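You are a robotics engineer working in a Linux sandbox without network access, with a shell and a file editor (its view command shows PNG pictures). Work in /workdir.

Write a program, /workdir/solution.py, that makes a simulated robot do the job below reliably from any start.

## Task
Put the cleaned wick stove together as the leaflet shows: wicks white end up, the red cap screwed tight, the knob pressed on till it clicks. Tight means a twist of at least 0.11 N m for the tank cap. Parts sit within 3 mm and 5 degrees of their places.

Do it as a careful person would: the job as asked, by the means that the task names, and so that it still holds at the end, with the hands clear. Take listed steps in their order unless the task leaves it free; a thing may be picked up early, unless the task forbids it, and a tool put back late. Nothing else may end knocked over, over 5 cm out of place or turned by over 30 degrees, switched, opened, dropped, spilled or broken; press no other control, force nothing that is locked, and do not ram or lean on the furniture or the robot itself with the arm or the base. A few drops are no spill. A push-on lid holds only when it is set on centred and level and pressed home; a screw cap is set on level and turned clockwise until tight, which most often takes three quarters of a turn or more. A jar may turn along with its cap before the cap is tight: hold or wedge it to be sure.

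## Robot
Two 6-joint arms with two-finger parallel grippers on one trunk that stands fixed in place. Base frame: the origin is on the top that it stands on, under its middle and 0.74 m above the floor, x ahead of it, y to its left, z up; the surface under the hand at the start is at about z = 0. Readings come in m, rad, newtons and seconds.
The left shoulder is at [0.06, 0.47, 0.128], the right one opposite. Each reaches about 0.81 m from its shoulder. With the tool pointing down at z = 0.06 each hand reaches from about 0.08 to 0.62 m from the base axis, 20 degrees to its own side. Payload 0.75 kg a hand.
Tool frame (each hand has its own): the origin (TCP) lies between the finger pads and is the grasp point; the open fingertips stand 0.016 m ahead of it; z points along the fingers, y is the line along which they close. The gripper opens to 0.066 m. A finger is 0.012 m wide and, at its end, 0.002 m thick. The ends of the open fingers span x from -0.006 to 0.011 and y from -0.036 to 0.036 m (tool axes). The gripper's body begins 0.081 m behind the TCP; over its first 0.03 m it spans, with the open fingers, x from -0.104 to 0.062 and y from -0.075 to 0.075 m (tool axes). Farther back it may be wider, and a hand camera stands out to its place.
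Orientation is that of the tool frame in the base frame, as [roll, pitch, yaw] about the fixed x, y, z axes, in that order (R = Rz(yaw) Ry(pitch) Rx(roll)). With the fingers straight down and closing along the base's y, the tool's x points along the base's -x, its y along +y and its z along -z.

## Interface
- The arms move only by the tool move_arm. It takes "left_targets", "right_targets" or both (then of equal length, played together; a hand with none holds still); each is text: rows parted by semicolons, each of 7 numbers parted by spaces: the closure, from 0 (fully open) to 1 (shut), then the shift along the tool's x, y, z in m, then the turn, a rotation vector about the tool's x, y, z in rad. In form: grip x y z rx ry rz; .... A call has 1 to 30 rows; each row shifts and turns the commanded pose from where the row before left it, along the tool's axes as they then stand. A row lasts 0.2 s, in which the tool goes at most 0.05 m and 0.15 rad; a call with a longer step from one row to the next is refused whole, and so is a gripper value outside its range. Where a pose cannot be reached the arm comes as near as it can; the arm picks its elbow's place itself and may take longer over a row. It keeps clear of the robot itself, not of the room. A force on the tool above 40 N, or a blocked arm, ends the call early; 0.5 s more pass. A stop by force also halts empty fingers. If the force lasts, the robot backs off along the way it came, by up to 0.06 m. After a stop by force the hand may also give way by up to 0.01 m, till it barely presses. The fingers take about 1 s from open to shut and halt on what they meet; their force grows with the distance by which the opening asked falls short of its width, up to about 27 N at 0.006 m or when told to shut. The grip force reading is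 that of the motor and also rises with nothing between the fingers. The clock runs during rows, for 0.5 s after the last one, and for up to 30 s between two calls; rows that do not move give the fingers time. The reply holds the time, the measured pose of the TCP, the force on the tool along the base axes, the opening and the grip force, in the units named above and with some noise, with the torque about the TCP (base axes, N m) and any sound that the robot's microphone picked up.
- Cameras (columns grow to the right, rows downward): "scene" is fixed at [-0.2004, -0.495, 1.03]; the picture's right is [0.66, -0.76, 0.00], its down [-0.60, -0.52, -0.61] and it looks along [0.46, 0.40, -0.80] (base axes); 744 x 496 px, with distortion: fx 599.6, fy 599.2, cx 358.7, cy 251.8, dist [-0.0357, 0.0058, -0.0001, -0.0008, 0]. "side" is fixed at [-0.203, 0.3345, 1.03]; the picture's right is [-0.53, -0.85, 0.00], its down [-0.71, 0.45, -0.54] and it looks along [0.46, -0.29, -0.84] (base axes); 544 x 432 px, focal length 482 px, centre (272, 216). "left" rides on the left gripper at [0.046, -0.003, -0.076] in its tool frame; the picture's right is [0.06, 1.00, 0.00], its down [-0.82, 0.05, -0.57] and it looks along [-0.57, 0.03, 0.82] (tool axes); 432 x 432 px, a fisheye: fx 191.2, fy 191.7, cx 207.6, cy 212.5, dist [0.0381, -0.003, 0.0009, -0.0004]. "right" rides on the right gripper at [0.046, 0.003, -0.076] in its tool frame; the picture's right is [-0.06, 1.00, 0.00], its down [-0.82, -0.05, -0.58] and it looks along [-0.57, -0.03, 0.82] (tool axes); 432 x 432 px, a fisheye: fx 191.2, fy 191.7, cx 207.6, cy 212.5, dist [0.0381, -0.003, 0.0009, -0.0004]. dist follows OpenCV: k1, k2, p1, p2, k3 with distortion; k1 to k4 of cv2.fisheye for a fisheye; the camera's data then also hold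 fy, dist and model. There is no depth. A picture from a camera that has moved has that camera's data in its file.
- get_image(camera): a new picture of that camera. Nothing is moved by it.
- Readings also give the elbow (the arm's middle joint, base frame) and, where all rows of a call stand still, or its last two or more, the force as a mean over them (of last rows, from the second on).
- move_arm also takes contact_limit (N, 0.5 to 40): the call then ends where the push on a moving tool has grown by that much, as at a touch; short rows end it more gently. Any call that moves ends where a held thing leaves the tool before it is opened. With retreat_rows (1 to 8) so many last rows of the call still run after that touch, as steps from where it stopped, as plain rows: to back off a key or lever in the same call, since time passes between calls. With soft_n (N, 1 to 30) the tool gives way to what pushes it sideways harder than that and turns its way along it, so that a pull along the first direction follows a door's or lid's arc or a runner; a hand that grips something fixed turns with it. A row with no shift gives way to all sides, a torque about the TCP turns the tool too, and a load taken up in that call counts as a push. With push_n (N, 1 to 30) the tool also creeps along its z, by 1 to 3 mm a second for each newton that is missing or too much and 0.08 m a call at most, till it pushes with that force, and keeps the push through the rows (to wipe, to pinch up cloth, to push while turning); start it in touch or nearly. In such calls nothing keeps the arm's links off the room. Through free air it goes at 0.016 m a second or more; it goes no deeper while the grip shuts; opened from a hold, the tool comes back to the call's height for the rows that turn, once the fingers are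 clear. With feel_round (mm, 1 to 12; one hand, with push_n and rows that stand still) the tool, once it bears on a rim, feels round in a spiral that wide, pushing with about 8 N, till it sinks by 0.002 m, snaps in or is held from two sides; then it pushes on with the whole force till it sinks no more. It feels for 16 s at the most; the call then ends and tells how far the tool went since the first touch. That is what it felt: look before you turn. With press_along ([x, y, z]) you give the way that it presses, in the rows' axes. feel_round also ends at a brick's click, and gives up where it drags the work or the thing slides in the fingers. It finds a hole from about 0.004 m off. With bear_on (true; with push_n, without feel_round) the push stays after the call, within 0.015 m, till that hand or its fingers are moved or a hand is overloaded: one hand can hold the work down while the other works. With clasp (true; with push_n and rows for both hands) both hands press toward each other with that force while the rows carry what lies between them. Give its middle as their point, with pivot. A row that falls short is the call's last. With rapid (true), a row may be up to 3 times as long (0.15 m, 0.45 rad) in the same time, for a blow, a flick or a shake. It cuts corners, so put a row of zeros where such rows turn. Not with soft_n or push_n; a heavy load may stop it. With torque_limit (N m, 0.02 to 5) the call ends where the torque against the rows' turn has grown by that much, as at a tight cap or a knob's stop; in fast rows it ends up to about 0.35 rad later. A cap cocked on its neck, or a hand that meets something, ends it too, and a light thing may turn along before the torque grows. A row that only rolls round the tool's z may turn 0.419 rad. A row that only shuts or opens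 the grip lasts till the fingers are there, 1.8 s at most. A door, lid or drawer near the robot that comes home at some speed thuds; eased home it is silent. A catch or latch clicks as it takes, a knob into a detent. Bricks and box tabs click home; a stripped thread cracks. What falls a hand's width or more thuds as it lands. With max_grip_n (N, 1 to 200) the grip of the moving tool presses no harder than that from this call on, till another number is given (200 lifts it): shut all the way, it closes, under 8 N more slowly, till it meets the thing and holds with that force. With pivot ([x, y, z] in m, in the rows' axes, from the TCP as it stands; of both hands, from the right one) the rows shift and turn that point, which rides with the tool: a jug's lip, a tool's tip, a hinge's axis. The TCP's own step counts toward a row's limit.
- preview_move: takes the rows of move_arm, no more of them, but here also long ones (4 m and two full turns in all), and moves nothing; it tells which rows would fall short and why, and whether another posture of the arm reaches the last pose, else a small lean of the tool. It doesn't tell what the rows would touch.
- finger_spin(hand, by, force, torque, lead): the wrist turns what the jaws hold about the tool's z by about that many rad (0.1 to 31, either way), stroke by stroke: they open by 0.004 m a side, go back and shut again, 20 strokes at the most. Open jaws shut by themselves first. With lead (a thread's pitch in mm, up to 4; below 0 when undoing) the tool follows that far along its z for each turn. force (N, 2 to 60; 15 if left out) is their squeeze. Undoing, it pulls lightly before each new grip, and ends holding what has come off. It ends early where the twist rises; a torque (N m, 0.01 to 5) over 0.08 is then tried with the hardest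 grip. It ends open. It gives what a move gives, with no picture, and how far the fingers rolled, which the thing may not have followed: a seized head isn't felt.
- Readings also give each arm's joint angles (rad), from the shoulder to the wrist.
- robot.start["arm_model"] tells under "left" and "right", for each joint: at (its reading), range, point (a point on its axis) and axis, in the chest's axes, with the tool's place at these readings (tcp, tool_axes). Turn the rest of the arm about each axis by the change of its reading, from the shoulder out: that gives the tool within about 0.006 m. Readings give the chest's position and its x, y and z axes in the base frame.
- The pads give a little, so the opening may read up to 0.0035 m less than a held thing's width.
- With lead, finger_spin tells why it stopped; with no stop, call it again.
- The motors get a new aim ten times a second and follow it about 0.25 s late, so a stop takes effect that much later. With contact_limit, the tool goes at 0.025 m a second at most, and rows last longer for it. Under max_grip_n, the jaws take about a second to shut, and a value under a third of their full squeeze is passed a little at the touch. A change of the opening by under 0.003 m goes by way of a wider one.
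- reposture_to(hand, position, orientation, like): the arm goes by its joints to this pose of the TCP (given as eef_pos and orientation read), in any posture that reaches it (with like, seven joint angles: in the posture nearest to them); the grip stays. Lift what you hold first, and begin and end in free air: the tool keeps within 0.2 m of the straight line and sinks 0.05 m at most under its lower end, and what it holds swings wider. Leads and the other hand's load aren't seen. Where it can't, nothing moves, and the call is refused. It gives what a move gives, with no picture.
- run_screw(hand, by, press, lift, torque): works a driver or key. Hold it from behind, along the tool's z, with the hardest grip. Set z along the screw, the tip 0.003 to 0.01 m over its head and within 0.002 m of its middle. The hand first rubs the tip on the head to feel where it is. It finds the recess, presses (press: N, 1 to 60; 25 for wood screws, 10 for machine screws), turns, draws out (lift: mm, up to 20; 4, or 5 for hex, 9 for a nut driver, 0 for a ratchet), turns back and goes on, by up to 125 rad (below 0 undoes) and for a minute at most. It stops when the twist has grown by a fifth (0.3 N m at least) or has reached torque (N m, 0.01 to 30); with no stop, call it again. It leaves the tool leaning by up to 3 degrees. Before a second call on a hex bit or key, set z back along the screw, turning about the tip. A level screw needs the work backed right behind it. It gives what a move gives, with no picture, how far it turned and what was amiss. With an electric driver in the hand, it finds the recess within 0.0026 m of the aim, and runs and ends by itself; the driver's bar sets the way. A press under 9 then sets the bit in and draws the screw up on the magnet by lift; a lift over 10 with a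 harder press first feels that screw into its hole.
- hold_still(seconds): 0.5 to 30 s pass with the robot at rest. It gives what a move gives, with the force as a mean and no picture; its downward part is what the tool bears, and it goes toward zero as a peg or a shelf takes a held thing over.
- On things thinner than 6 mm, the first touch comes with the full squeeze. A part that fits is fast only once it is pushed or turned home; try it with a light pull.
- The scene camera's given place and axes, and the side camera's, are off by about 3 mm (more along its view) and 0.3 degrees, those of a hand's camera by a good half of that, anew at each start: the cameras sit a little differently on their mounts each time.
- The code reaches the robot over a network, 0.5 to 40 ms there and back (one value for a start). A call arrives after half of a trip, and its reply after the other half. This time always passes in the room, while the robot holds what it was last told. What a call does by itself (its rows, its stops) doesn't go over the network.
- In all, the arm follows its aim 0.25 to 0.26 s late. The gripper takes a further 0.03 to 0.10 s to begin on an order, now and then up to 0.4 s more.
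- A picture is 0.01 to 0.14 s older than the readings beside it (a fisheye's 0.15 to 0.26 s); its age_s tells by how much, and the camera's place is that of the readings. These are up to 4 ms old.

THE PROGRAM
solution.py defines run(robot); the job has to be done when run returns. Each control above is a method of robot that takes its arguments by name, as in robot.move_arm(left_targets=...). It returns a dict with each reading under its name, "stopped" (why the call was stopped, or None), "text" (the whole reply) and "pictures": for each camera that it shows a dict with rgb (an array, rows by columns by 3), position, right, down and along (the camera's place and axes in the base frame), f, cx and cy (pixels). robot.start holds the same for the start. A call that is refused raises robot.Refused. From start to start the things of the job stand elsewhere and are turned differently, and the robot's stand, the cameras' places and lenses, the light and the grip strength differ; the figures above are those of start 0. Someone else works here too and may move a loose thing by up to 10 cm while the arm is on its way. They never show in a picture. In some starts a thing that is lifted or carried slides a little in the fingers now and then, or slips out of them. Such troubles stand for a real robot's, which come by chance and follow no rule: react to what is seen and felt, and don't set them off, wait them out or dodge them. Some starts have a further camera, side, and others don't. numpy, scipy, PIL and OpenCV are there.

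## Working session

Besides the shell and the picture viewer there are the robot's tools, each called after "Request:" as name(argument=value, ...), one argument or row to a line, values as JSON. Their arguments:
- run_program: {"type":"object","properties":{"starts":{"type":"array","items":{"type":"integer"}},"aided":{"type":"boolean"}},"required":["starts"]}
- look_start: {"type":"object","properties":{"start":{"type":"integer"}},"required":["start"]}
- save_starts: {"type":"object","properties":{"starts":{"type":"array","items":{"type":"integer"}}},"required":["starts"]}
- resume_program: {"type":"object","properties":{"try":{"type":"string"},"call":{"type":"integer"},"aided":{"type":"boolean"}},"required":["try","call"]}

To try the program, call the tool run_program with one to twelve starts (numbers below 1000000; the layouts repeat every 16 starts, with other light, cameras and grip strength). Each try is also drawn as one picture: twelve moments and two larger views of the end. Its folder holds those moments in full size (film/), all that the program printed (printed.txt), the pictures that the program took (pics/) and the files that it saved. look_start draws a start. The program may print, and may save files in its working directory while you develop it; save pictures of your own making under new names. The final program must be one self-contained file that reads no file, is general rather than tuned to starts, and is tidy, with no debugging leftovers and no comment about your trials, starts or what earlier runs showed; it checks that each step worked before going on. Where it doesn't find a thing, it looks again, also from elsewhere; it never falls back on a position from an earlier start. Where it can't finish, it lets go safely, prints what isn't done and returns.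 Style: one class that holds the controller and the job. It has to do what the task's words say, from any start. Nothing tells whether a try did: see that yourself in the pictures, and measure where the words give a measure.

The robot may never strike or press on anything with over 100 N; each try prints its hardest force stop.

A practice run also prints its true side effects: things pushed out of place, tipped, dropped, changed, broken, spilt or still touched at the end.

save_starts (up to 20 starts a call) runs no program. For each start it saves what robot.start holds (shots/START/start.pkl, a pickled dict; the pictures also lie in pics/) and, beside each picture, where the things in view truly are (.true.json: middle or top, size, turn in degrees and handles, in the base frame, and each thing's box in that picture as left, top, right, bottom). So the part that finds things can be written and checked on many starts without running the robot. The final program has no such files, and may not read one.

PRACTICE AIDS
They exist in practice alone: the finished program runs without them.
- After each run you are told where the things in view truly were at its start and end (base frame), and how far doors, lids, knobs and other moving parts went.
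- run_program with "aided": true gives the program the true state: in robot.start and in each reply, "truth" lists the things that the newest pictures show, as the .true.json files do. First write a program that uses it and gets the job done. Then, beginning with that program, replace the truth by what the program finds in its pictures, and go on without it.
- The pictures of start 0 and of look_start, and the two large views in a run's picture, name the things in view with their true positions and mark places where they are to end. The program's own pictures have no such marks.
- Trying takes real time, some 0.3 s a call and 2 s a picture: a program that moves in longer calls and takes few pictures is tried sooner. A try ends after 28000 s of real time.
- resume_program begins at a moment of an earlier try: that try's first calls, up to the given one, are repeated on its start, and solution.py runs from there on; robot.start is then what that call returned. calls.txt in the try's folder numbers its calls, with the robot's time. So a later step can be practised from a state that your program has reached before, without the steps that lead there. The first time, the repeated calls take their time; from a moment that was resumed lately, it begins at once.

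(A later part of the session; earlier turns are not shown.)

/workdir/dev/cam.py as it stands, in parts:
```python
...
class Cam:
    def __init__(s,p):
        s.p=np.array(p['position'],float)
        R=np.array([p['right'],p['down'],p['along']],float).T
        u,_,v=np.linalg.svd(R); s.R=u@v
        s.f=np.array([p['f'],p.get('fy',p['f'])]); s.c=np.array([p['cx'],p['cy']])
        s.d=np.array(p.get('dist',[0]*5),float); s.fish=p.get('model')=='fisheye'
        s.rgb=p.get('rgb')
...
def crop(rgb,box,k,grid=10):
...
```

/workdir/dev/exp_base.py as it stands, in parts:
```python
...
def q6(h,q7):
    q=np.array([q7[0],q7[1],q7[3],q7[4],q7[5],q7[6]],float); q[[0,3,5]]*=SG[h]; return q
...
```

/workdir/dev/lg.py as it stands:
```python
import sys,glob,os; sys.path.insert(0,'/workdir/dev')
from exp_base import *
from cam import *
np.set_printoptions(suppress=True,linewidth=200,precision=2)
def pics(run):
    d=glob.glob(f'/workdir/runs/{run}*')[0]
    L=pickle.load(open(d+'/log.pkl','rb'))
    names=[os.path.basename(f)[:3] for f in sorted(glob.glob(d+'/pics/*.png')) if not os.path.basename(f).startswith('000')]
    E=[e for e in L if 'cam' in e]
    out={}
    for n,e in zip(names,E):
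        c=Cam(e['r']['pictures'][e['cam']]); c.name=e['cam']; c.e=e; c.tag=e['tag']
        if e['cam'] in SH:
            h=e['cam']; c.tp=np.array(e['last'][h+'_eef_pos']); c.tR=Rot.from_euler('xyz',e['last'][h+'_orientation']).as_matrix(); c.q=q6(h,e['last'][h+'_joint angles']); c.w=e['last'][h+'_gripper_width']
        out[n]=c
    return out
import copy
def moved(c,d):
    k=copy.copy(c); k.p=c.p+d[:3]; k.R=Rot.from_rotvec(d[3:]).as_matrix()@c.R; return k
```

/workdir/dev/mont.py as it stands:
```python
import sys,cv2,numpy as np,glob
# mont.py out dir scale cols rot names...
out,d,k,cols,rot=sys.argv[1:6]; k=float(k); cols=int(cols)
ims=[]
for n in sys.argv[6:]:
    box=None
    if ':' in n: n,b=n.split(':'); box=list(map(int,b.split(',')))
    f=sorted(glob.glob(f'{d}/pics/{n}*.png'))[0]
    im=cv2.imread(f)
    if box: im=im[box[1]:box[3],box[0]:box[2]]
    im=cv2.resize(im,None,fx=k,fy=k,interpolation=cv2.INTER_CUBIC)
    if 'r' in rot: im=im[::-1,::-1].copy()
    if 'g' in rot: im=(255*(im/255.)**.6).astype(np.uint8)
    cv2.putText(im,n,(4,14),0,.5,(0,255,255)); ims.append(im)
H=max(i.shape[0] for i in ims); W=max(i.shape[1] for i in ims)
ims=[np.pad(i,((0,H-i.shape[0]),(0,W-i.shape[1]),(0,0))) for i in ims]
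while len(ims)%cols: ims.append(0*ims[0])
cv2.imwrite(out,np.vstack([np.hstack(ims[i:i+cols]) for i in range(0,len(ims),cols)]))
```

View /workdir/v/a.png

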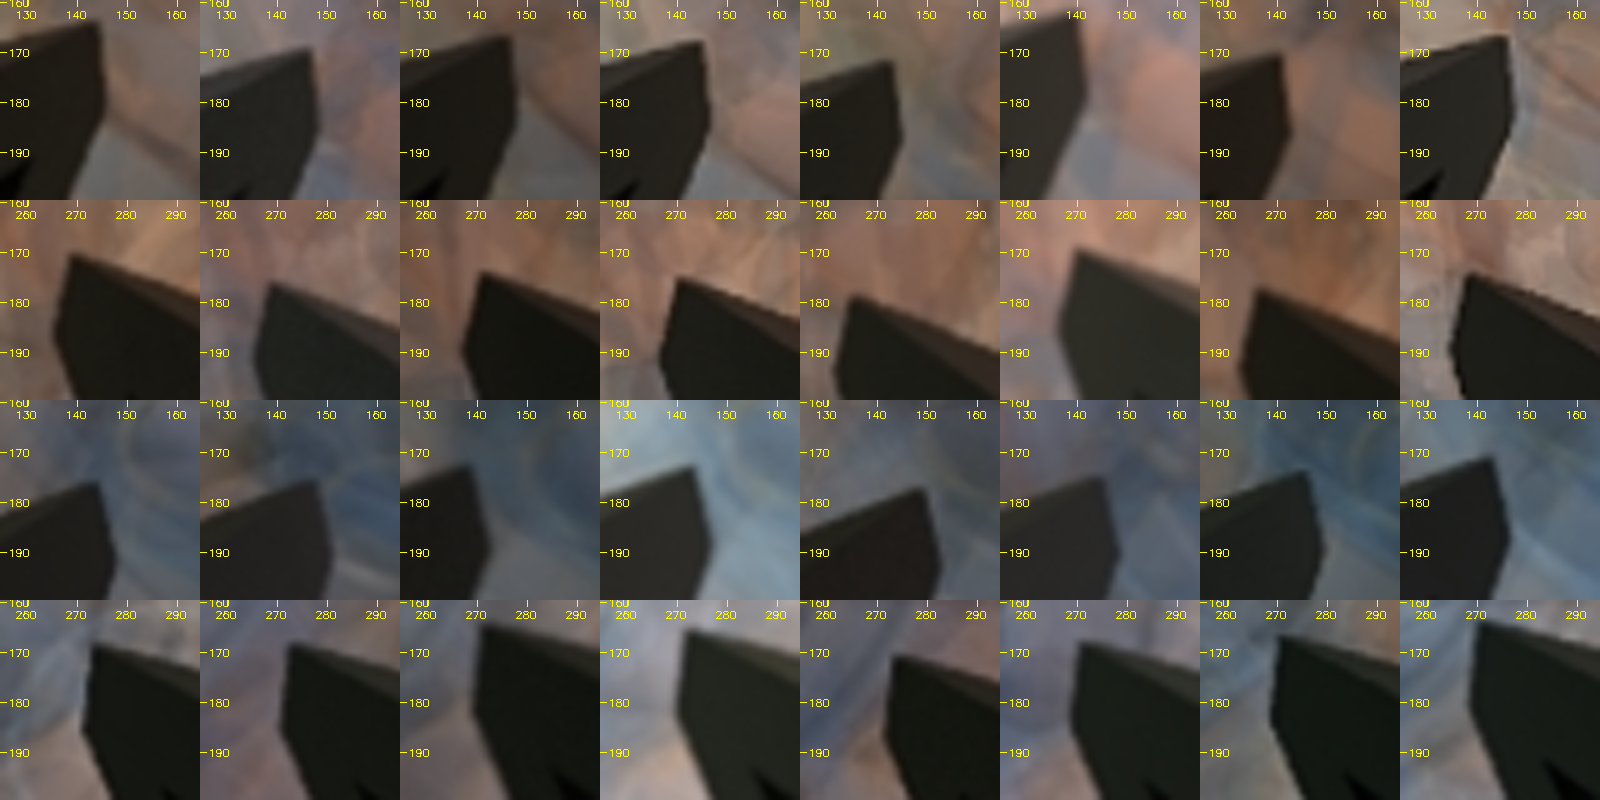

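```bash
cd /workdir; python3 dev/mont.py v/a.png runs/005_start0 1 4 g 070 077 084 091; python3 dev/mont.py v/b.png runs/005_start0 1 4 rg 095 098 100 106; python3 -c "
import cv2,numpy as np
cv2.imwrite('v/a.png',np.vstack([cv2.imread('v/a.png'),cv2.imread('v/b.png')]))"
```

```text
(no output)
```

View /workdir/v/a.png

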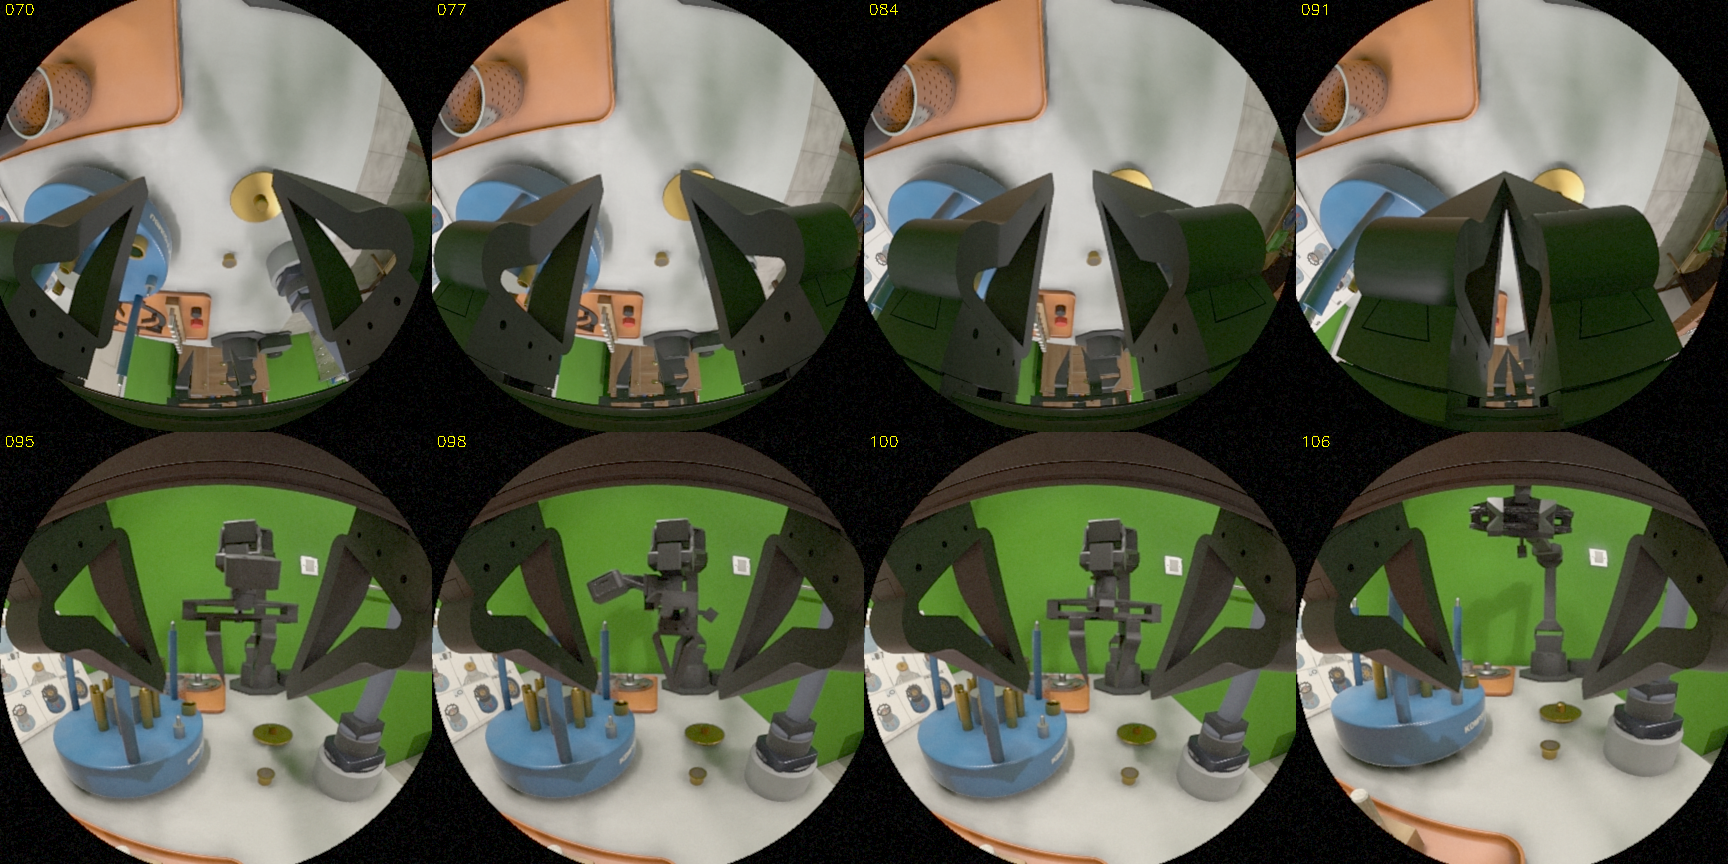

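```bash
cd /workdir; mkdir -p src; cat > src/a_geom.py <<'E'
"""Put the wick stove together as its leaflet shows, guided by the two hand cameras."""
from types import SimpleNamespace

import cv2
import numpy as np
from scipy import ndimage
from scipy.spatial.transform import Rotation

MM, DEG = 1e-3, np.pi / 180
UP = np.array([0.0, 0.0, 1.0])


# ---------------------------------------------------------------- poses

def pose(place=(0, 0, 0), turn=(0, 0, 0)):
    """A 4 x 4 pose from a place and a rotation vector or matrix."""
    result = np.eye(4)
    result[:3, 3] = place
    result[:3, :3] = turn if np.ndim(turn) == 2 else cv2.Rodrigues(np.array(turn, float))[0]
    return result


def spin(axis, angle):
    """The rotation matrix about the x (0), y (1) or z (2) axis."""
    result = np.eye(3)
    a, b = (axis + 1) % 3, (axis + 2) % 3
    result[a, a] = result[b, b] = np.cos(angle)
    result[b, a] = np.sin(angle)
    result[a, b] = -result[b, a]
    return result


def turn_of(matrix):
    return Rotation.from_matrix(matrix[:3, :3]).as_rotvec()


def inverse(frame):
    return pose(-frame[:3, 3] @ frame[:3, :3], frame[:3, :3].T)


def carry(frame, points):
    """Points of a frame in its parent frame."""
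    return np.asarray(points, float) @ frame[:3, :3].T + frame[:3, 3]


def nudged(frame, twist):
    """The pose shifted, and turned about its own origin, along the base axes."""
    return pose(frame[:3, 3] + twist[:3], pose(turn=twist[3:])[:3, :3] @ frame[:3, :3])


def twist_between(start, end):
    """The twist that nudges start onto end."""
    return np.r_[end[:3, 3] - start[:3, 3], turn_of(end[:3, :3] @ start[:3, :3].T)]


def raised(frame, height):
    return pose(UP * height) @ frame


def upright(x, y, z, yaw=0.0):
    return pose((x, y, z), spin(2, yaw))


def yaw_of(frame):
    return np.arctan2(frame[1, 0], frame[0, 0])


def lean_of(frame):
    return np.arccos(np.clip(frame[2, 2], -1, 1))


def polar(radius, angle):
    return radius * np.cos(angle), radius * np.sin(angle)


def wrapped(angle, period=2 * np.pi):
    return (angle + period / 2) % period - period / 2


def length(vector):
    return np.linalg.norm(vector, axis=-1)


def unit(vector):
    return vector / np.maximum(length(vector), 1e-12)[..., None]


def lever(arm):
    """Maps a twist about one point to the same motion about the point `arm` away from it."""
    result = np.eye(6)
    result[:3, 3:] = np.cross(np.eye(3), arm).T
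    return result


def spread(across, height, lean, yaw):
    """The covariance of a pose."""
    return np.diag(np.square([across, across, height, lean, lean, yaw]) + 1e-12)

E
cat > src/c_vision.py <<'E'

# ---------------------------------------------------------------- pictures

def make_view(picture):
    """A picture with its lens and the camera's pose."""
    u, _, v = np.linalg.svd(np.array([picture[k] for k in ("right", "down", "along")], float).T)
    rgb = np.asarray(picture["rgb"], np.float32)
    view = SimpleNamespace(
        pose=pose(picture["position"], u @ v),
        focal=np.array([picture["f"], picture.get("fy", picture["f"])]),
        centre=np.array([picture["cx"], picture["cy"]]),
        dist=np.array(picture.get("dist", np.zeros(5)), float),
        fisheye=picture.get("model") == "fisheye",
        rgb=cv2.GaussianBlur(rgb, (0, 0), 0.55),
        clear=np.zeros(rgb.shape[:2], np.uint8))
    view.clear[3:-3, 3:-3] = 1
    if view.fisheye:
        rows, columns = np.indices(view.clear.shape)
        view.clear[np.hypot(columns - view.centre[0], rows - view.centre[1]) > 1.12 * view.focal[0]] = 0
    return view


def project(view, points):
    """The pixels of points in the base frame."""
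    x, y, z = np.moveaxis(carry(inverse(view.pose), points), -1, 0)
    if view.fisheye:
        radius = np.maximum(np.hypot(x, y), 1e-9)
        angle = np.minimum(np.arctan2(radius, z), 1.7)
        scale = angle * np.polyval([*view.dist[3::-1], 1], angle ** 2) / radius
        flat = x * scale, y * scale
    else:
        k1, k2, p1, p2, k3 = view.dist
        x, y = np.clip([x / np.maximum(z, 1e-3), y / np.maximum(z, 1e-3)], -1.2, 1.2)
        r2 = x * x + y * y
        scale = np.polyval([k3, k2, k1, 1], r2)
        flat = (x * scale + 2 * p1 * x * y + p2 * (r2 + 2 * x * x),
                y * scale + 2 * p2 * x * y + p1 * (r2 + 2 * y * y))
    return np.stack(flat, -1) * view.focal + view.centre


def sample(image, pixels, mode=cv2.INTER_LINEAR):
    """The image's values at an array of pixels."""
    grid = np.asarray(pixels, np.float32)
    if grid.size == 0:
        return np.zeros(grid.shape[:-1] + image.shape[2:], image.dtype)
    values = cv2.remap(image, grid.reshape(-1, grid.shape[-2], 2), None, mode)
    return values.reshape(grid.shape[:-1] + image.shape[2:])


def in_sight(view, pixels):
    return sample(view.clear, pixels, cv2.INTER_NEAREST) > 0


def outline(shape, eye, focal):
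    """Points on a shape's edges as seen from `eye`, a few pixels apart, with their tangents."""
    rings, lines = list(shape.rings), list(shape.lines)
    for x, y, foot, top, radius, _ in shape.walls:
        towards = eye[:2] - (x, y)
        if length(towards) > 1.05 * radius and top - foot > 5 * MM:
            for side in (-1, 1):
                dx, dy = polar(radius, np.arctan2(towards[1], towards[0]) + side * np.arccos(radius / length(towards)))
                lines.append(np.array([(x + dx, y + dy, foot), (x + dx, y + dy, top)]))
    points, tangents = [], []
    for x, y, z, radius in rings:
        count = int(np.clip(2 * np.pi * radius * focal / length(eye - (x, y, z)) / 2.5, 8, 140))
        cos, sin = polar(1, np.arange(count) * 2 * np.pi / count)
        points.append(np.c_[x + radius * cos, y + radius * sin, np.full(count, z)])
        tangents.append(np.c_[-sin, cos, np.zeros(count)])
    for start, end in lines:
        count = int(np.clip(focal * length(unit(start - eye) - unit(end - eye)) / 2.5, 1, 40))
        points.append(start + np.outer((np.arange(count) + 0.5) / count, end - start))
        tangents.append(np.tile(unit(end - start), (count, 1)))
    return np.vstack(points), np.vstack(tangents)


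def hidden(points, eye, shape, frame, margin):
    """Which points lie behind the shape's round bodies, each grown by `margin`."""
    back = inverse(frame)
    start = carry(back, points)[:, None]
    way = carry(back, eye) - start
    x, y, foot, top, radius, bore = shape.bodies.T
    dx, dy, rise = start[..., 0] - x, start[..., 1] - y, way[..., 2] + 1e-9
    ends = np.array([foot - margin - start[..., 2], top + margin - start[..., 2]]) / rise
    speed = way[..., 0] ** 2 + way[..., 1] ** 2 + 1e-12
    nearest = -(dx * way[..., 0] + dy * way[..., 1]) / speed
    miss = dx * dx + dy * dy - nearest ** 2 * speed
    outer = np.sqrt(np.maximum((radius + margin) ** 2 - miss, 0) / speed)
    inner = np.sqrt(np.maximum(np.where(bore > 0, bore - margin, 0) ** 2 - miss, 0) / speed)
    enter = np.maximum(np.maximum(ends.min(0), nearest - outer), 0)
    leave = np.minimum(np.minimum(ends.max(0), nearest + outer), 1)
    return ((enter < leave) & ((enter < nearest - inner) | (leave > nearest + inner))).any(1)


def visible(view, points, shape, frame, others):
    eye = view.pose[:3, 3]
    seen = in_sight(view, project(view, points)) & ~hidden(points, eye, shape, frame, -0.15 * MM)
    for other, other_frame in others:
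        seen &= ~hidden(points, eye, other, other_frame, 0.6 * MM)
    return seen


def edge_probes(view, shape, frame, others, reach):
    """Searches across the shape's expected outline for edges, `reach` pixels to either side."""
    points, tangents = outline(shape, carry(inverse(frame), view.pose[:3, 3]), view.focal[0])
    points, tangents = carry(frame, points), tangents @ frame[:3, :3].T
    seen = visible(view, points, shape, frame, others)
    if seen.sum() < 12:
        return None
    points, tangents = points[seen], tangents[seen]
    pixels = project(view, points)
    flow = (project(view, points[:, None] + 1e-5 * np.eye(3)) - pixels[:, None]) / 1e-5
    along = unit(np.einsum("nk,nkp->np", tangents, flow))
    normal = along[:, ::-1] * (1, -1)
    shift = np.einsum("nkp,np->nk", flow, normal)
    steps = np.arange(-reach - 1, reach + 1.1, 0.5)
    grid = pixels[:, None] + steps[:, None] * normal[:, None]
    colours = sum(sample(view.rgb, grid + k * along[:, None], cv2.INTER_CUBIC) for k in (-1, 0, 1)) / 3
    slope = length(colours[:, 2:] - colours[:, :-2])
    before, here, after = slope[:, :-2], slope[:, 1:-1], slope[:, 2:]
    peak = (here > before) & (here >= after) & in_sight(view, grid[:, 2:-2])
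    contrast = np.maximum(here - 2.5, 0)
    return SimpleNamespace(
        seen=seen, pixels=pixels, normal=normal,
        slopes=np.c_[shift, np.cross(points - frame[:3, 3], shift)],
        offsets=steps[2:-2] + peak * 0.25 * (after - before) / np.maximum(2 * here - before - after, 1e-6),
        strength=peak * contrast / (contrast + 4))


def best_twist(probes, covariance, reach):
    """The twist within the given spread that lays most of the outline on edges."""
    random = np.random.default_rng(0)
    root = np.linalg.cholesky(covariance)
    slopes = (probes.slopes @ root).astype(np.float32)
    gains, axes = np.linalg.eigh(slopes.T @ slopes / len(slopes))
    gains = np.sqrt(np.maximum(gains, 1e-9))
    thin = slice(None, None, len(slopes) // 400 + 1)
    slopes, strength = slopes[thin], np.pad(probes.strength[thin], ((0, 0), (8, 8)))
    rows = np.arange(len(slopes))
    guesses = np.vstack([np.zeros(6), 1.2 * random.standard_normal((1500, 6))])
    for width, keep in ((1.6, 40), (1.1, 20), (0.8, 8), (0.6, 1)):
        bell = np.exp(-0.5 * (np.arange(-7, 8) / 2 / width) ** 2)
        field = np.max([weight * np.roll(strength, k - 7, 1) for k, weight in enumerate(bell)], 0)
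        cells = np.clip(2 * (guesses @ slopes.T + reach) + 8.5, 0, field.shape[1] - 1).astype(int)
        score = field[rows, cells].mean(1) - 0.002 * (guesses ** 2).sum(1)
        best = guesses[np.argsort(-score)[:keep]]
        scatter = random.standard_normal((800, 6)) * np.minimum(0.4 * width / gains, 0.6) @ axes.T
        guesses = np.vstack([best, np.repeat(best, 800 // keep, 0) + scatter])
    return root @ best[0]


def fit_shape(view, shape, guess, covariance, others=()):
    """Fits a shape's outline to a picture. Gives its pose, what the picture alone tells of it
    (information), the pose's covariance, and the share of the outline that lies on edges."""
    probes = edge_probes(view, shape, guess, others, 1)
    if probes is None:
        return None
    play = np.sqrt(np.einsum("ni,ij,nj->n", probes.slopes, covariance, probes.slopes))
    reach = int(np.clip(3 * np.percentile(play, 90) + 2, 4, 40))
    frame = nudged(guess, best_twist(edge_probes(view, shape, guess, others, reach), covariance, reach))
    prior = np.linalg.inv(covariance)
    for width in (1.2, 0.8, 0.7):
        probes = edge_probes(view, shape, frame, others, 4)
        if probes is None:
            return None
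        rows, step, strayed = np.arange(len(probes.slopes)), np.zeros(6), twist_between(guess, frame)
        for _ in range(6):
            gaps = probes.offsets - (probes.slopes @ step)[:, None]
            pull = probes.strength * np.exp(-0.5 * (gaps / width) ** 2)
            chosen = pull.argmax(1)
            weight = pull[rows, chosen]
            weighted = probes.slopes.T * weight / (0.5 + weight.sum() / 100)
            information = weighted @ probes.slopes
            step = np.linalg.solve(information + prior, weighted @ probes.offsets[rows, chosen] - prior @ strayed)
        frame = nudged(frame, step)
    return SimpleNamespace(pose=frame, information=information, covariance=np.linalg.inv(information + prior),
                           support=weight.mean(), count=len(weight), share=probes.seen.mean())

E
cat > dev/vz.py <<'E'
import sys,glob,os,pickle; sys.path.insert(0,'/workdir/dev')
for f in sorted(glob.glob('/workdir/src/*.py')): exec(compile(open(f).read(),f,'exec'))
np.set_printoptions(suppress=True,linewidth=200,precision=2)
import exp_base
def oldpics(run):
    d=glob.glob(f'/workdir/runs/{run}')[0]
    L=pickle.load(open(d+'/log.pkl','rb'))
    names=[os.path.basename(f)[:3] for f in sorted(glob.glob(d+'/pics/*.png')) if not os.path.basename(f).startswith('000')]
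    out={}
    for n,e in zip(names,[e for e in L if 'cam' in e]):
        p=e['r']['pictures'][e['cam']]
        v=make_view(p); v.raw=p['rgb']; v.name=h=e['cam']; v.tag=e['tag']
        if h in('left','right'):
            l=e['last']; v.tool=pose(l[h+'_eef_pos'],Rotation.from_euler('xyz',l[h+'_orientation']).as_matrix()); v.q=exp_base.q6(h,l[h+'_joint angles']); v.w=l[h+'_gripper_width']; v.last=l
        out[n]=v
    return out
def draw(view,items,k=3,box=None,others=(),label='',size=None):
    pts=[]
    for i,(shape,frame) in enumerate(items):
        pr=edge_probes(view,shape,frame,list(others)+items[:i]+items[i+1:],2)
        if pr is None: continue
        w=(pr.strength*np.exp(-.5*(pr.offsets/.7)**2)).max(1)
        pts+=list(zip(pr.pixels,w))
    H,W=view.clear.shape
    if box is None:
        a=np.array([p for p,w in pts]) if pts else np.array([[0,0],[W,H]]); c=(a.min(0)+a.max(0))/2; r=min(max((a.max(0)-a.min(0)).max()/2+10,30),min(H,W)//2-1)
        c=np.clip(c,r,[W-r,H-r]); box=[int(c[0]-r),int(c[1]-r)]; box+=[box[0]+int(2*r),box[1]+int(2*r)]
    if size: k=size/(box[2]-box[0])
    im=cv2.resize(np.ascontiguousarray(view.raw[box[1]:box[3],box[0]:box[2],::-1]),None,fx=k,fy=k,interpolation=cv2.INTER_CUBIC)
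    im=(255*(im/255.)**.7).astype(np.uint8)
    for p,w in pts:
        q=((p-box[:2]+.5)*k-.5)*16
        cv2.circle(im,(int(q[0]),int(q[1])),12,(0,255,0) if w>.25 else (255,0,255),-1,cv2.LINE_AA,4)
    cv2.putText(im,label,(3,14),0,.5,(0,255,255))
    return im
def sheet(ims,cols,out='/workdir/v/a.png'):
    H=max(i.shape[0] for i in ims); W=max(i.shape[1] for i in ims)
    ims=[np.pad(i,((0,H-i.shape[0]),(0,W-i.shape[1]),(0,0))) for i in ims]
    while len(ims)%cols: ims.append(0*ims[0])
    cv2.imwrite(out,np.vstack([np.hstack(ims[i:i+cols]) for i in range(0,len(ims),cols)]))
E
cd dev; python3 - <<'E'
from lg import *
P=pics('005_start0')
g=lambda c:(255*(c.rgb/255.)**.5).astype(np.uint8)
cv2.imwrite('../v/a.png',np.vstack([crop(g(P[k]),(0,160,432,360),4,20) for k in('077','084','091')]))
print([P[k].w for k in('070','077','084','091')])
E
```

```text
[0.066, 0.04, 0.02, 0.0]
```

View /workdir/v/a.png

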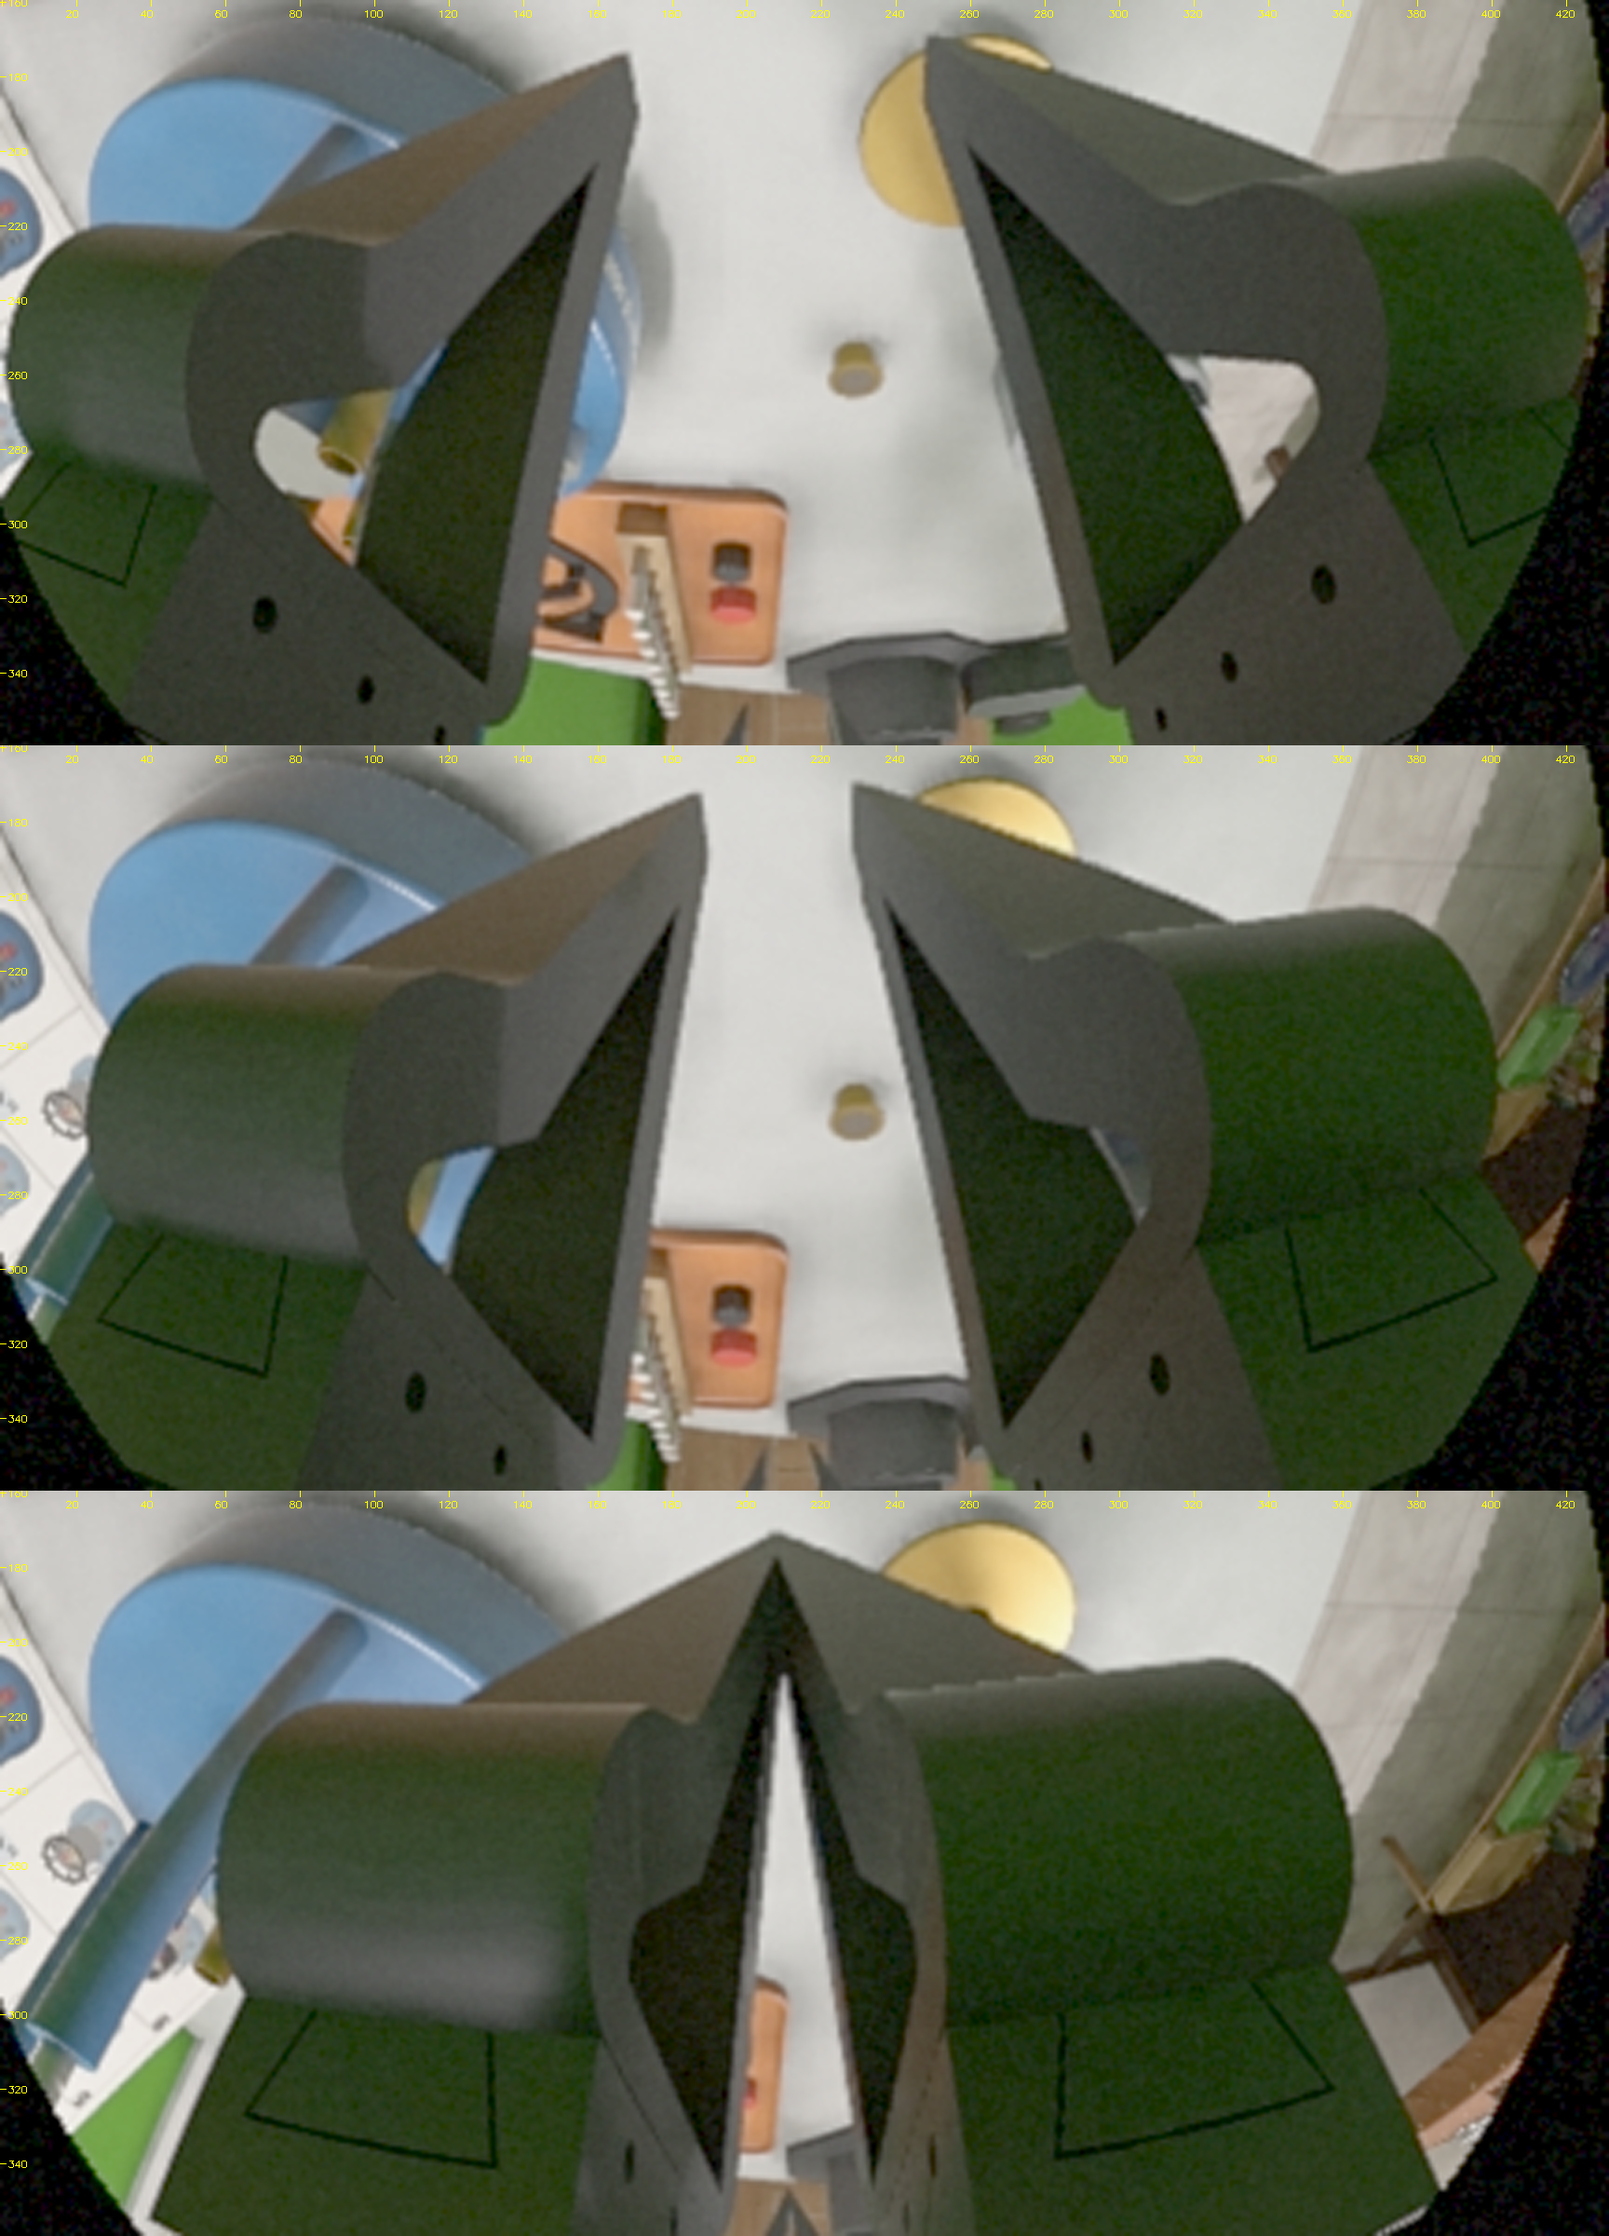

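```bash
cd /workdir/dev; cat > fing0.py <<'E'
from vz import *
from scipy.optimize import least_squares
P=oldpics('005_start0')
obs={'A':[(636,56),(942,37),(711,804),(866,793),(787,1554),(789,1554)],'B':[(648,117),(939,100),(719,869),(866,858)],'C':[(532,695),(1090,676),(634,1455),(991,1440)],
'D':[(105,228),(1500,160),(200,978),(1385,920),(330,1729),(1240,1684)],'E':[(295,236),(1280,186),(460,988),(1115,952),(660,1735),(895,1720)],
'hole':[(268,623),(1343,593),(421,1412),(1176,1393),(638,2192),(947,2181)],'tri':[(493,693),(1131,675),(601,1460),(1019,1447),(732,2222),(887,2216)],
'G':[(245,230),(1345,174),(340,978),(1250,935),(468,1725),(1112,1695)]}
V=[P[k] for k in('077','084','091')]
M=inverse(V[0].tool)@V[0].pose
def res(x):
    r=[]
    v=V[0]; v.pose=nudged(M,x[:6]); pts=x[6:].reshape(-1,3)
    for j,(n,o) in enumerate(obs.items()):
        for i,(X,Y) in enumerate(o):
            uv=np.array([(X+.5)/3.78-.5,(Y-756*(i//2)+.5)/3.78-.5+160]); s=(-1,1)[i%2]; w=[.0396,.0198,0][i//2]
            f=lambda p:project(v,(p+[0,w/2,0])*[1,s,1])
            if n=='G':
                c=f(pts[0]+np.linspace(0.3,1.6,400)[:,None]*(pts[j]-pts[0])); k=min(length(c-uv).argmin(),398); t=unit(c[k+1]-c[k]); d=uv-c[k]; r.append(t[0]*d[1]-t[1]*d[0])
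            else: r+=list(f(pts[j])-uv)
    return np.r_[r,x[:3]/.002,x[3:6]/.003,(pts[-1,2]+.03)/.001]
x0=np.r_[np.zeros(6),np.array([[5,0,16],[-5,0,16],[-15,3,-50],[20,25,-40],[20,5,-40],[10,5,-60],[-10,3,-50],[15,25,-30]]).ravel()*1e-3]
s=least_squares(res,x0,x_scale=1e-3,diff_step=1e-4)
print(s.x[:6]*1e3,np.std(s.fun)); 
for n,p in zip(obs,s.x[6:].reshape(-1,3)): print(n,p*1e3)
E
python3 fing0.py
```

```text
[ 0.   -1.47  0.   -1.13  0.   -3.76] 0.6613063421935514
A [10.53  0.07  9.53]
B [ 1.33 -0.06  9.24]
C [-22.33   6.37 -56.98]
D [ 28.95  22.13 -51.  ]
E [ 27.86   5.23 -51.08]
hole [ 15.6    6.53 -66.79]
tri [-12.11   6.05 -60.43]
G [ 18.54  17.67 -30.  ]
```

```bash
cd /workdir/dev; cat > ba.py <<'E'
from vz import *
def Shape(walls=(),rings=(),lines=(),feet=()):
    """mm in; walls rows x,y,foot,top,r,bore"""
    walls=np.array(walls,float).reshape(-1,6)*MM
    R=[(x,y,t,r) for x,y,f,t,r,b in walls]+[(x,y,t,b) for x,y,f,t,r,b in walls if b>0]+[tuple(walls[i][[0,1,2,4]]) for i in feet]+[tuple(np.array(r)*MM) for r in rings]
    return SimpleNamespace(walls=walls,bodies=walls,rings=np.array(R),lines=np.array(lines,float).reshape(-1,2,3)*MM)
def rough_mask(v):
    if v.name not in('left','right'): return
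    for s in(-1,1):
        p=np.array([[11.5,-.5,11],[0,-.5,11],[-25,5,-60],[-40,0,-85],[20,0,-85],[20,30,-85],[31,25,-52],[31,4,-51],[21,23,-38]])*MM+[0,v.w/2,0]
        p=carry(v.tool,p*[1,s,1]); q=project(v,(p[:,None,None]*np.linspace(0,1,6)[:,None]+p[None,:,None]*np.linspace(1,0,6)[:,None]).reshape(-1,3))
        h=cv2.convexHull(np.round(q).astype(np.int32)); cv2.fillConvexPoly(v.clear,h,0); cv2.polylines(v.clear,[h],True,0,9)
def adjust(build,par,obs,fixed=(),iters=6,sig=2.0,quiet=False):
    """obs: list of namespaces view,guess,cov,pose,others"""
    names=[k for k in par if k not in fixed]; p0=dict(par)
    for it in range(iters):
        shape=build(**par); H=np.eye(len(names))/sig**2; g=np.array([p0[k]-par[k] for k in names])/sig**2
        width=max(.7,1.6-.25*it); ss=[]
        for o in obs:
            sh=build(**par,**getattr(o,'kw',{}))
            pr=edge_probes(o.view,sh,o.pose,getattr(o,'others',()),4)
            if pr is None: continue
            eye=carry(inverse(o.pose),o.view.pose[:3,3]); Jp=[]
            for k in names:
                pts,_=outline(build(**{**par,k:par[k]+1e-5},**getattr(o,'kw',{})),eye,o.view.focal[0])
                if len(pts)!=len(pr.seen): Jp.append(np.zeros(len(pr.pixels))); continue
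                Jp.append(((project(o.view,carry(o.pose,pts[pr.seen]))-pr.pixels)*pr.normal).sum(1)/1e-5)
            Jp=np.array(Jp).T; pull=pr.strength*np.exp(-.5*(pr.offsets/width)**2); c=pull.argmax(1); n=np.arange(len(c)); w=pull[n,c]; r=pr.offsets[n,c]
            Pi=np.linalg.inv(o.cov); A=np.linalg.inv((pr.slopes.T*w)@pr.slopes+Pi); B=(pr.slopes.T*w)@Jp; a=(pr.slopes.T*w)@r-Pi@twist_between(o.guess,o.pose)
            H+=(Jp.T*w)@Jp-B.T@A@B; g+=(Jp.T*w)@r-B.T@A@a; o.tmp=(A,B,a); ss.append((w.mean(),np.sqrt((w*r*r).sum()/w.sum())))
        d=np.linalg.solve(H,g)
        for o in obs:
            if hasattr(o,'tmp'): A,B,a=o.tmp; o.pose=nudged(o.pose,A@(a-B@d))
        for k,x in zip(names,d): par[k]+=x
    sd=np.sqrt(np.diag(np.linalg.inv(H)))
    print('support,rms',np.mean(ss,0)); print(' '.join(f'{k}={par[k]:.2f}({s:.2f})' for k,s in zip(names,sd)))
    return par
def tank(R,zb,z0,rt,zt,to,ti,zc,rc,rf,af,zf,fo,fi,rs,a_s,zs,zk,ko,so,rp,zh,po,pi,zp):
    W=[(0,0,z0,zb,R,0),(0,0,zb,zc,rc,0),(*polar(rf,af*DEG),zb,zf,fo,fi),(*polar(rs,a_s*DEG),zb,zk,ko,0)]
    W+=[(*polar(rt,(22.5+45*k)*DEG),zb,zt,to,ti) for k in range(8)]
    W+=[(*polar(rs,a_s*DEG),zk,zs,so,0)]
    W+=[(*polar(rp,120*k*DEG),zb,zh,po,0) for k in range(3)]+[(*polar(rp,120*k*DEG),zh,zp,pi,0) for k in range(3)]
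    return Shape(W,feet=[0,2,3,4,5,6,7,8,9,10,11])
TP=dict(R=130,zb=61,z0=12,rt=48,zt=119,to=8,ti=6.5,zc=106,rc=28,rf=105,af=201,zf=77,fo=14,fi=11,rs=105,a_s=159,zs=92,zk=78,ko=7,so=3,rp=115,zh=200,po=7,pi=3.5,zp=212)
E
cat > ba1.py <<'E'
from ba import *
import time
P=oldpics('004_start0'); x=np.load('ba0.npy'); obs=[]
for i,k in enumerate(['004','016','024','028','030','021']):
    v=P[k]; rough_mask(v); v.pose=nudged(v.pose,x[13+6*i:19+6*i]); T=upright(.335,-.075,0)
    obs.append(SimpleNamespace(view=v,guess=T,pose=T,cov=spread(.01,.01,.03,.03)))
par=adjust(tank,dict(TP),obs,fixed=['rt'],iters=10)
par=adjust(tank,par,obs,fixed=['rt'],iters=10)
sheet([draw(o.view,[(tank(**par),o.pose)],size=640) for o in obs],3)
E
python3 ba1.py
```

```text
support,rms [0.69 0.39]
R=125.29(0.17) zb=60.65(0.67) z0=7.92(0.81) zt=118.99(0.67) to=8.34(0.03) ti=6.72(0.05) zc=107.33(0.68) rc=30.15(0.06) rf=103.70(0.13) af=201.03(0.06) zf=78.66(0.68) fo=13.44(0.07) fi=10.91(0.09) rs=103.80(0.15) a_s=159.04(0.08) zs=91.74(0.72) zk=78.94(0.69) ko=7.85(0.09) so=2.96(0.13) rp=112.94(0.19) zh=199.74(0.71) po=7.67(0.07) pi=3.80(0.21) zp=213.30(0.74)
support,rms [0.74 0.35]
R=123.64(0.14) zb=61.27(0.67) z0=4.70(0.81) zt=119.47(0.67) to=8.37(0.03) ti=6.65(0.05) zc=107.72(0.67) rc=30.14(0.06) rf=103.76(0.13) af=201.03(0.05) zf=79.35(0.68) fo=13.41(0.06) fi=10.86(0.09) rs=103.76(0.15) a_s=159.11(0.08) zs=92.06(0.72) zk=79.45(0.69) ko=7.84(0.09) so=2.95(0.13) rp=112.82(0.18) zh=199.90(0.71) po=7.65(0.07) pi=3.80(0.21) zp=213.63(0.73)
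```

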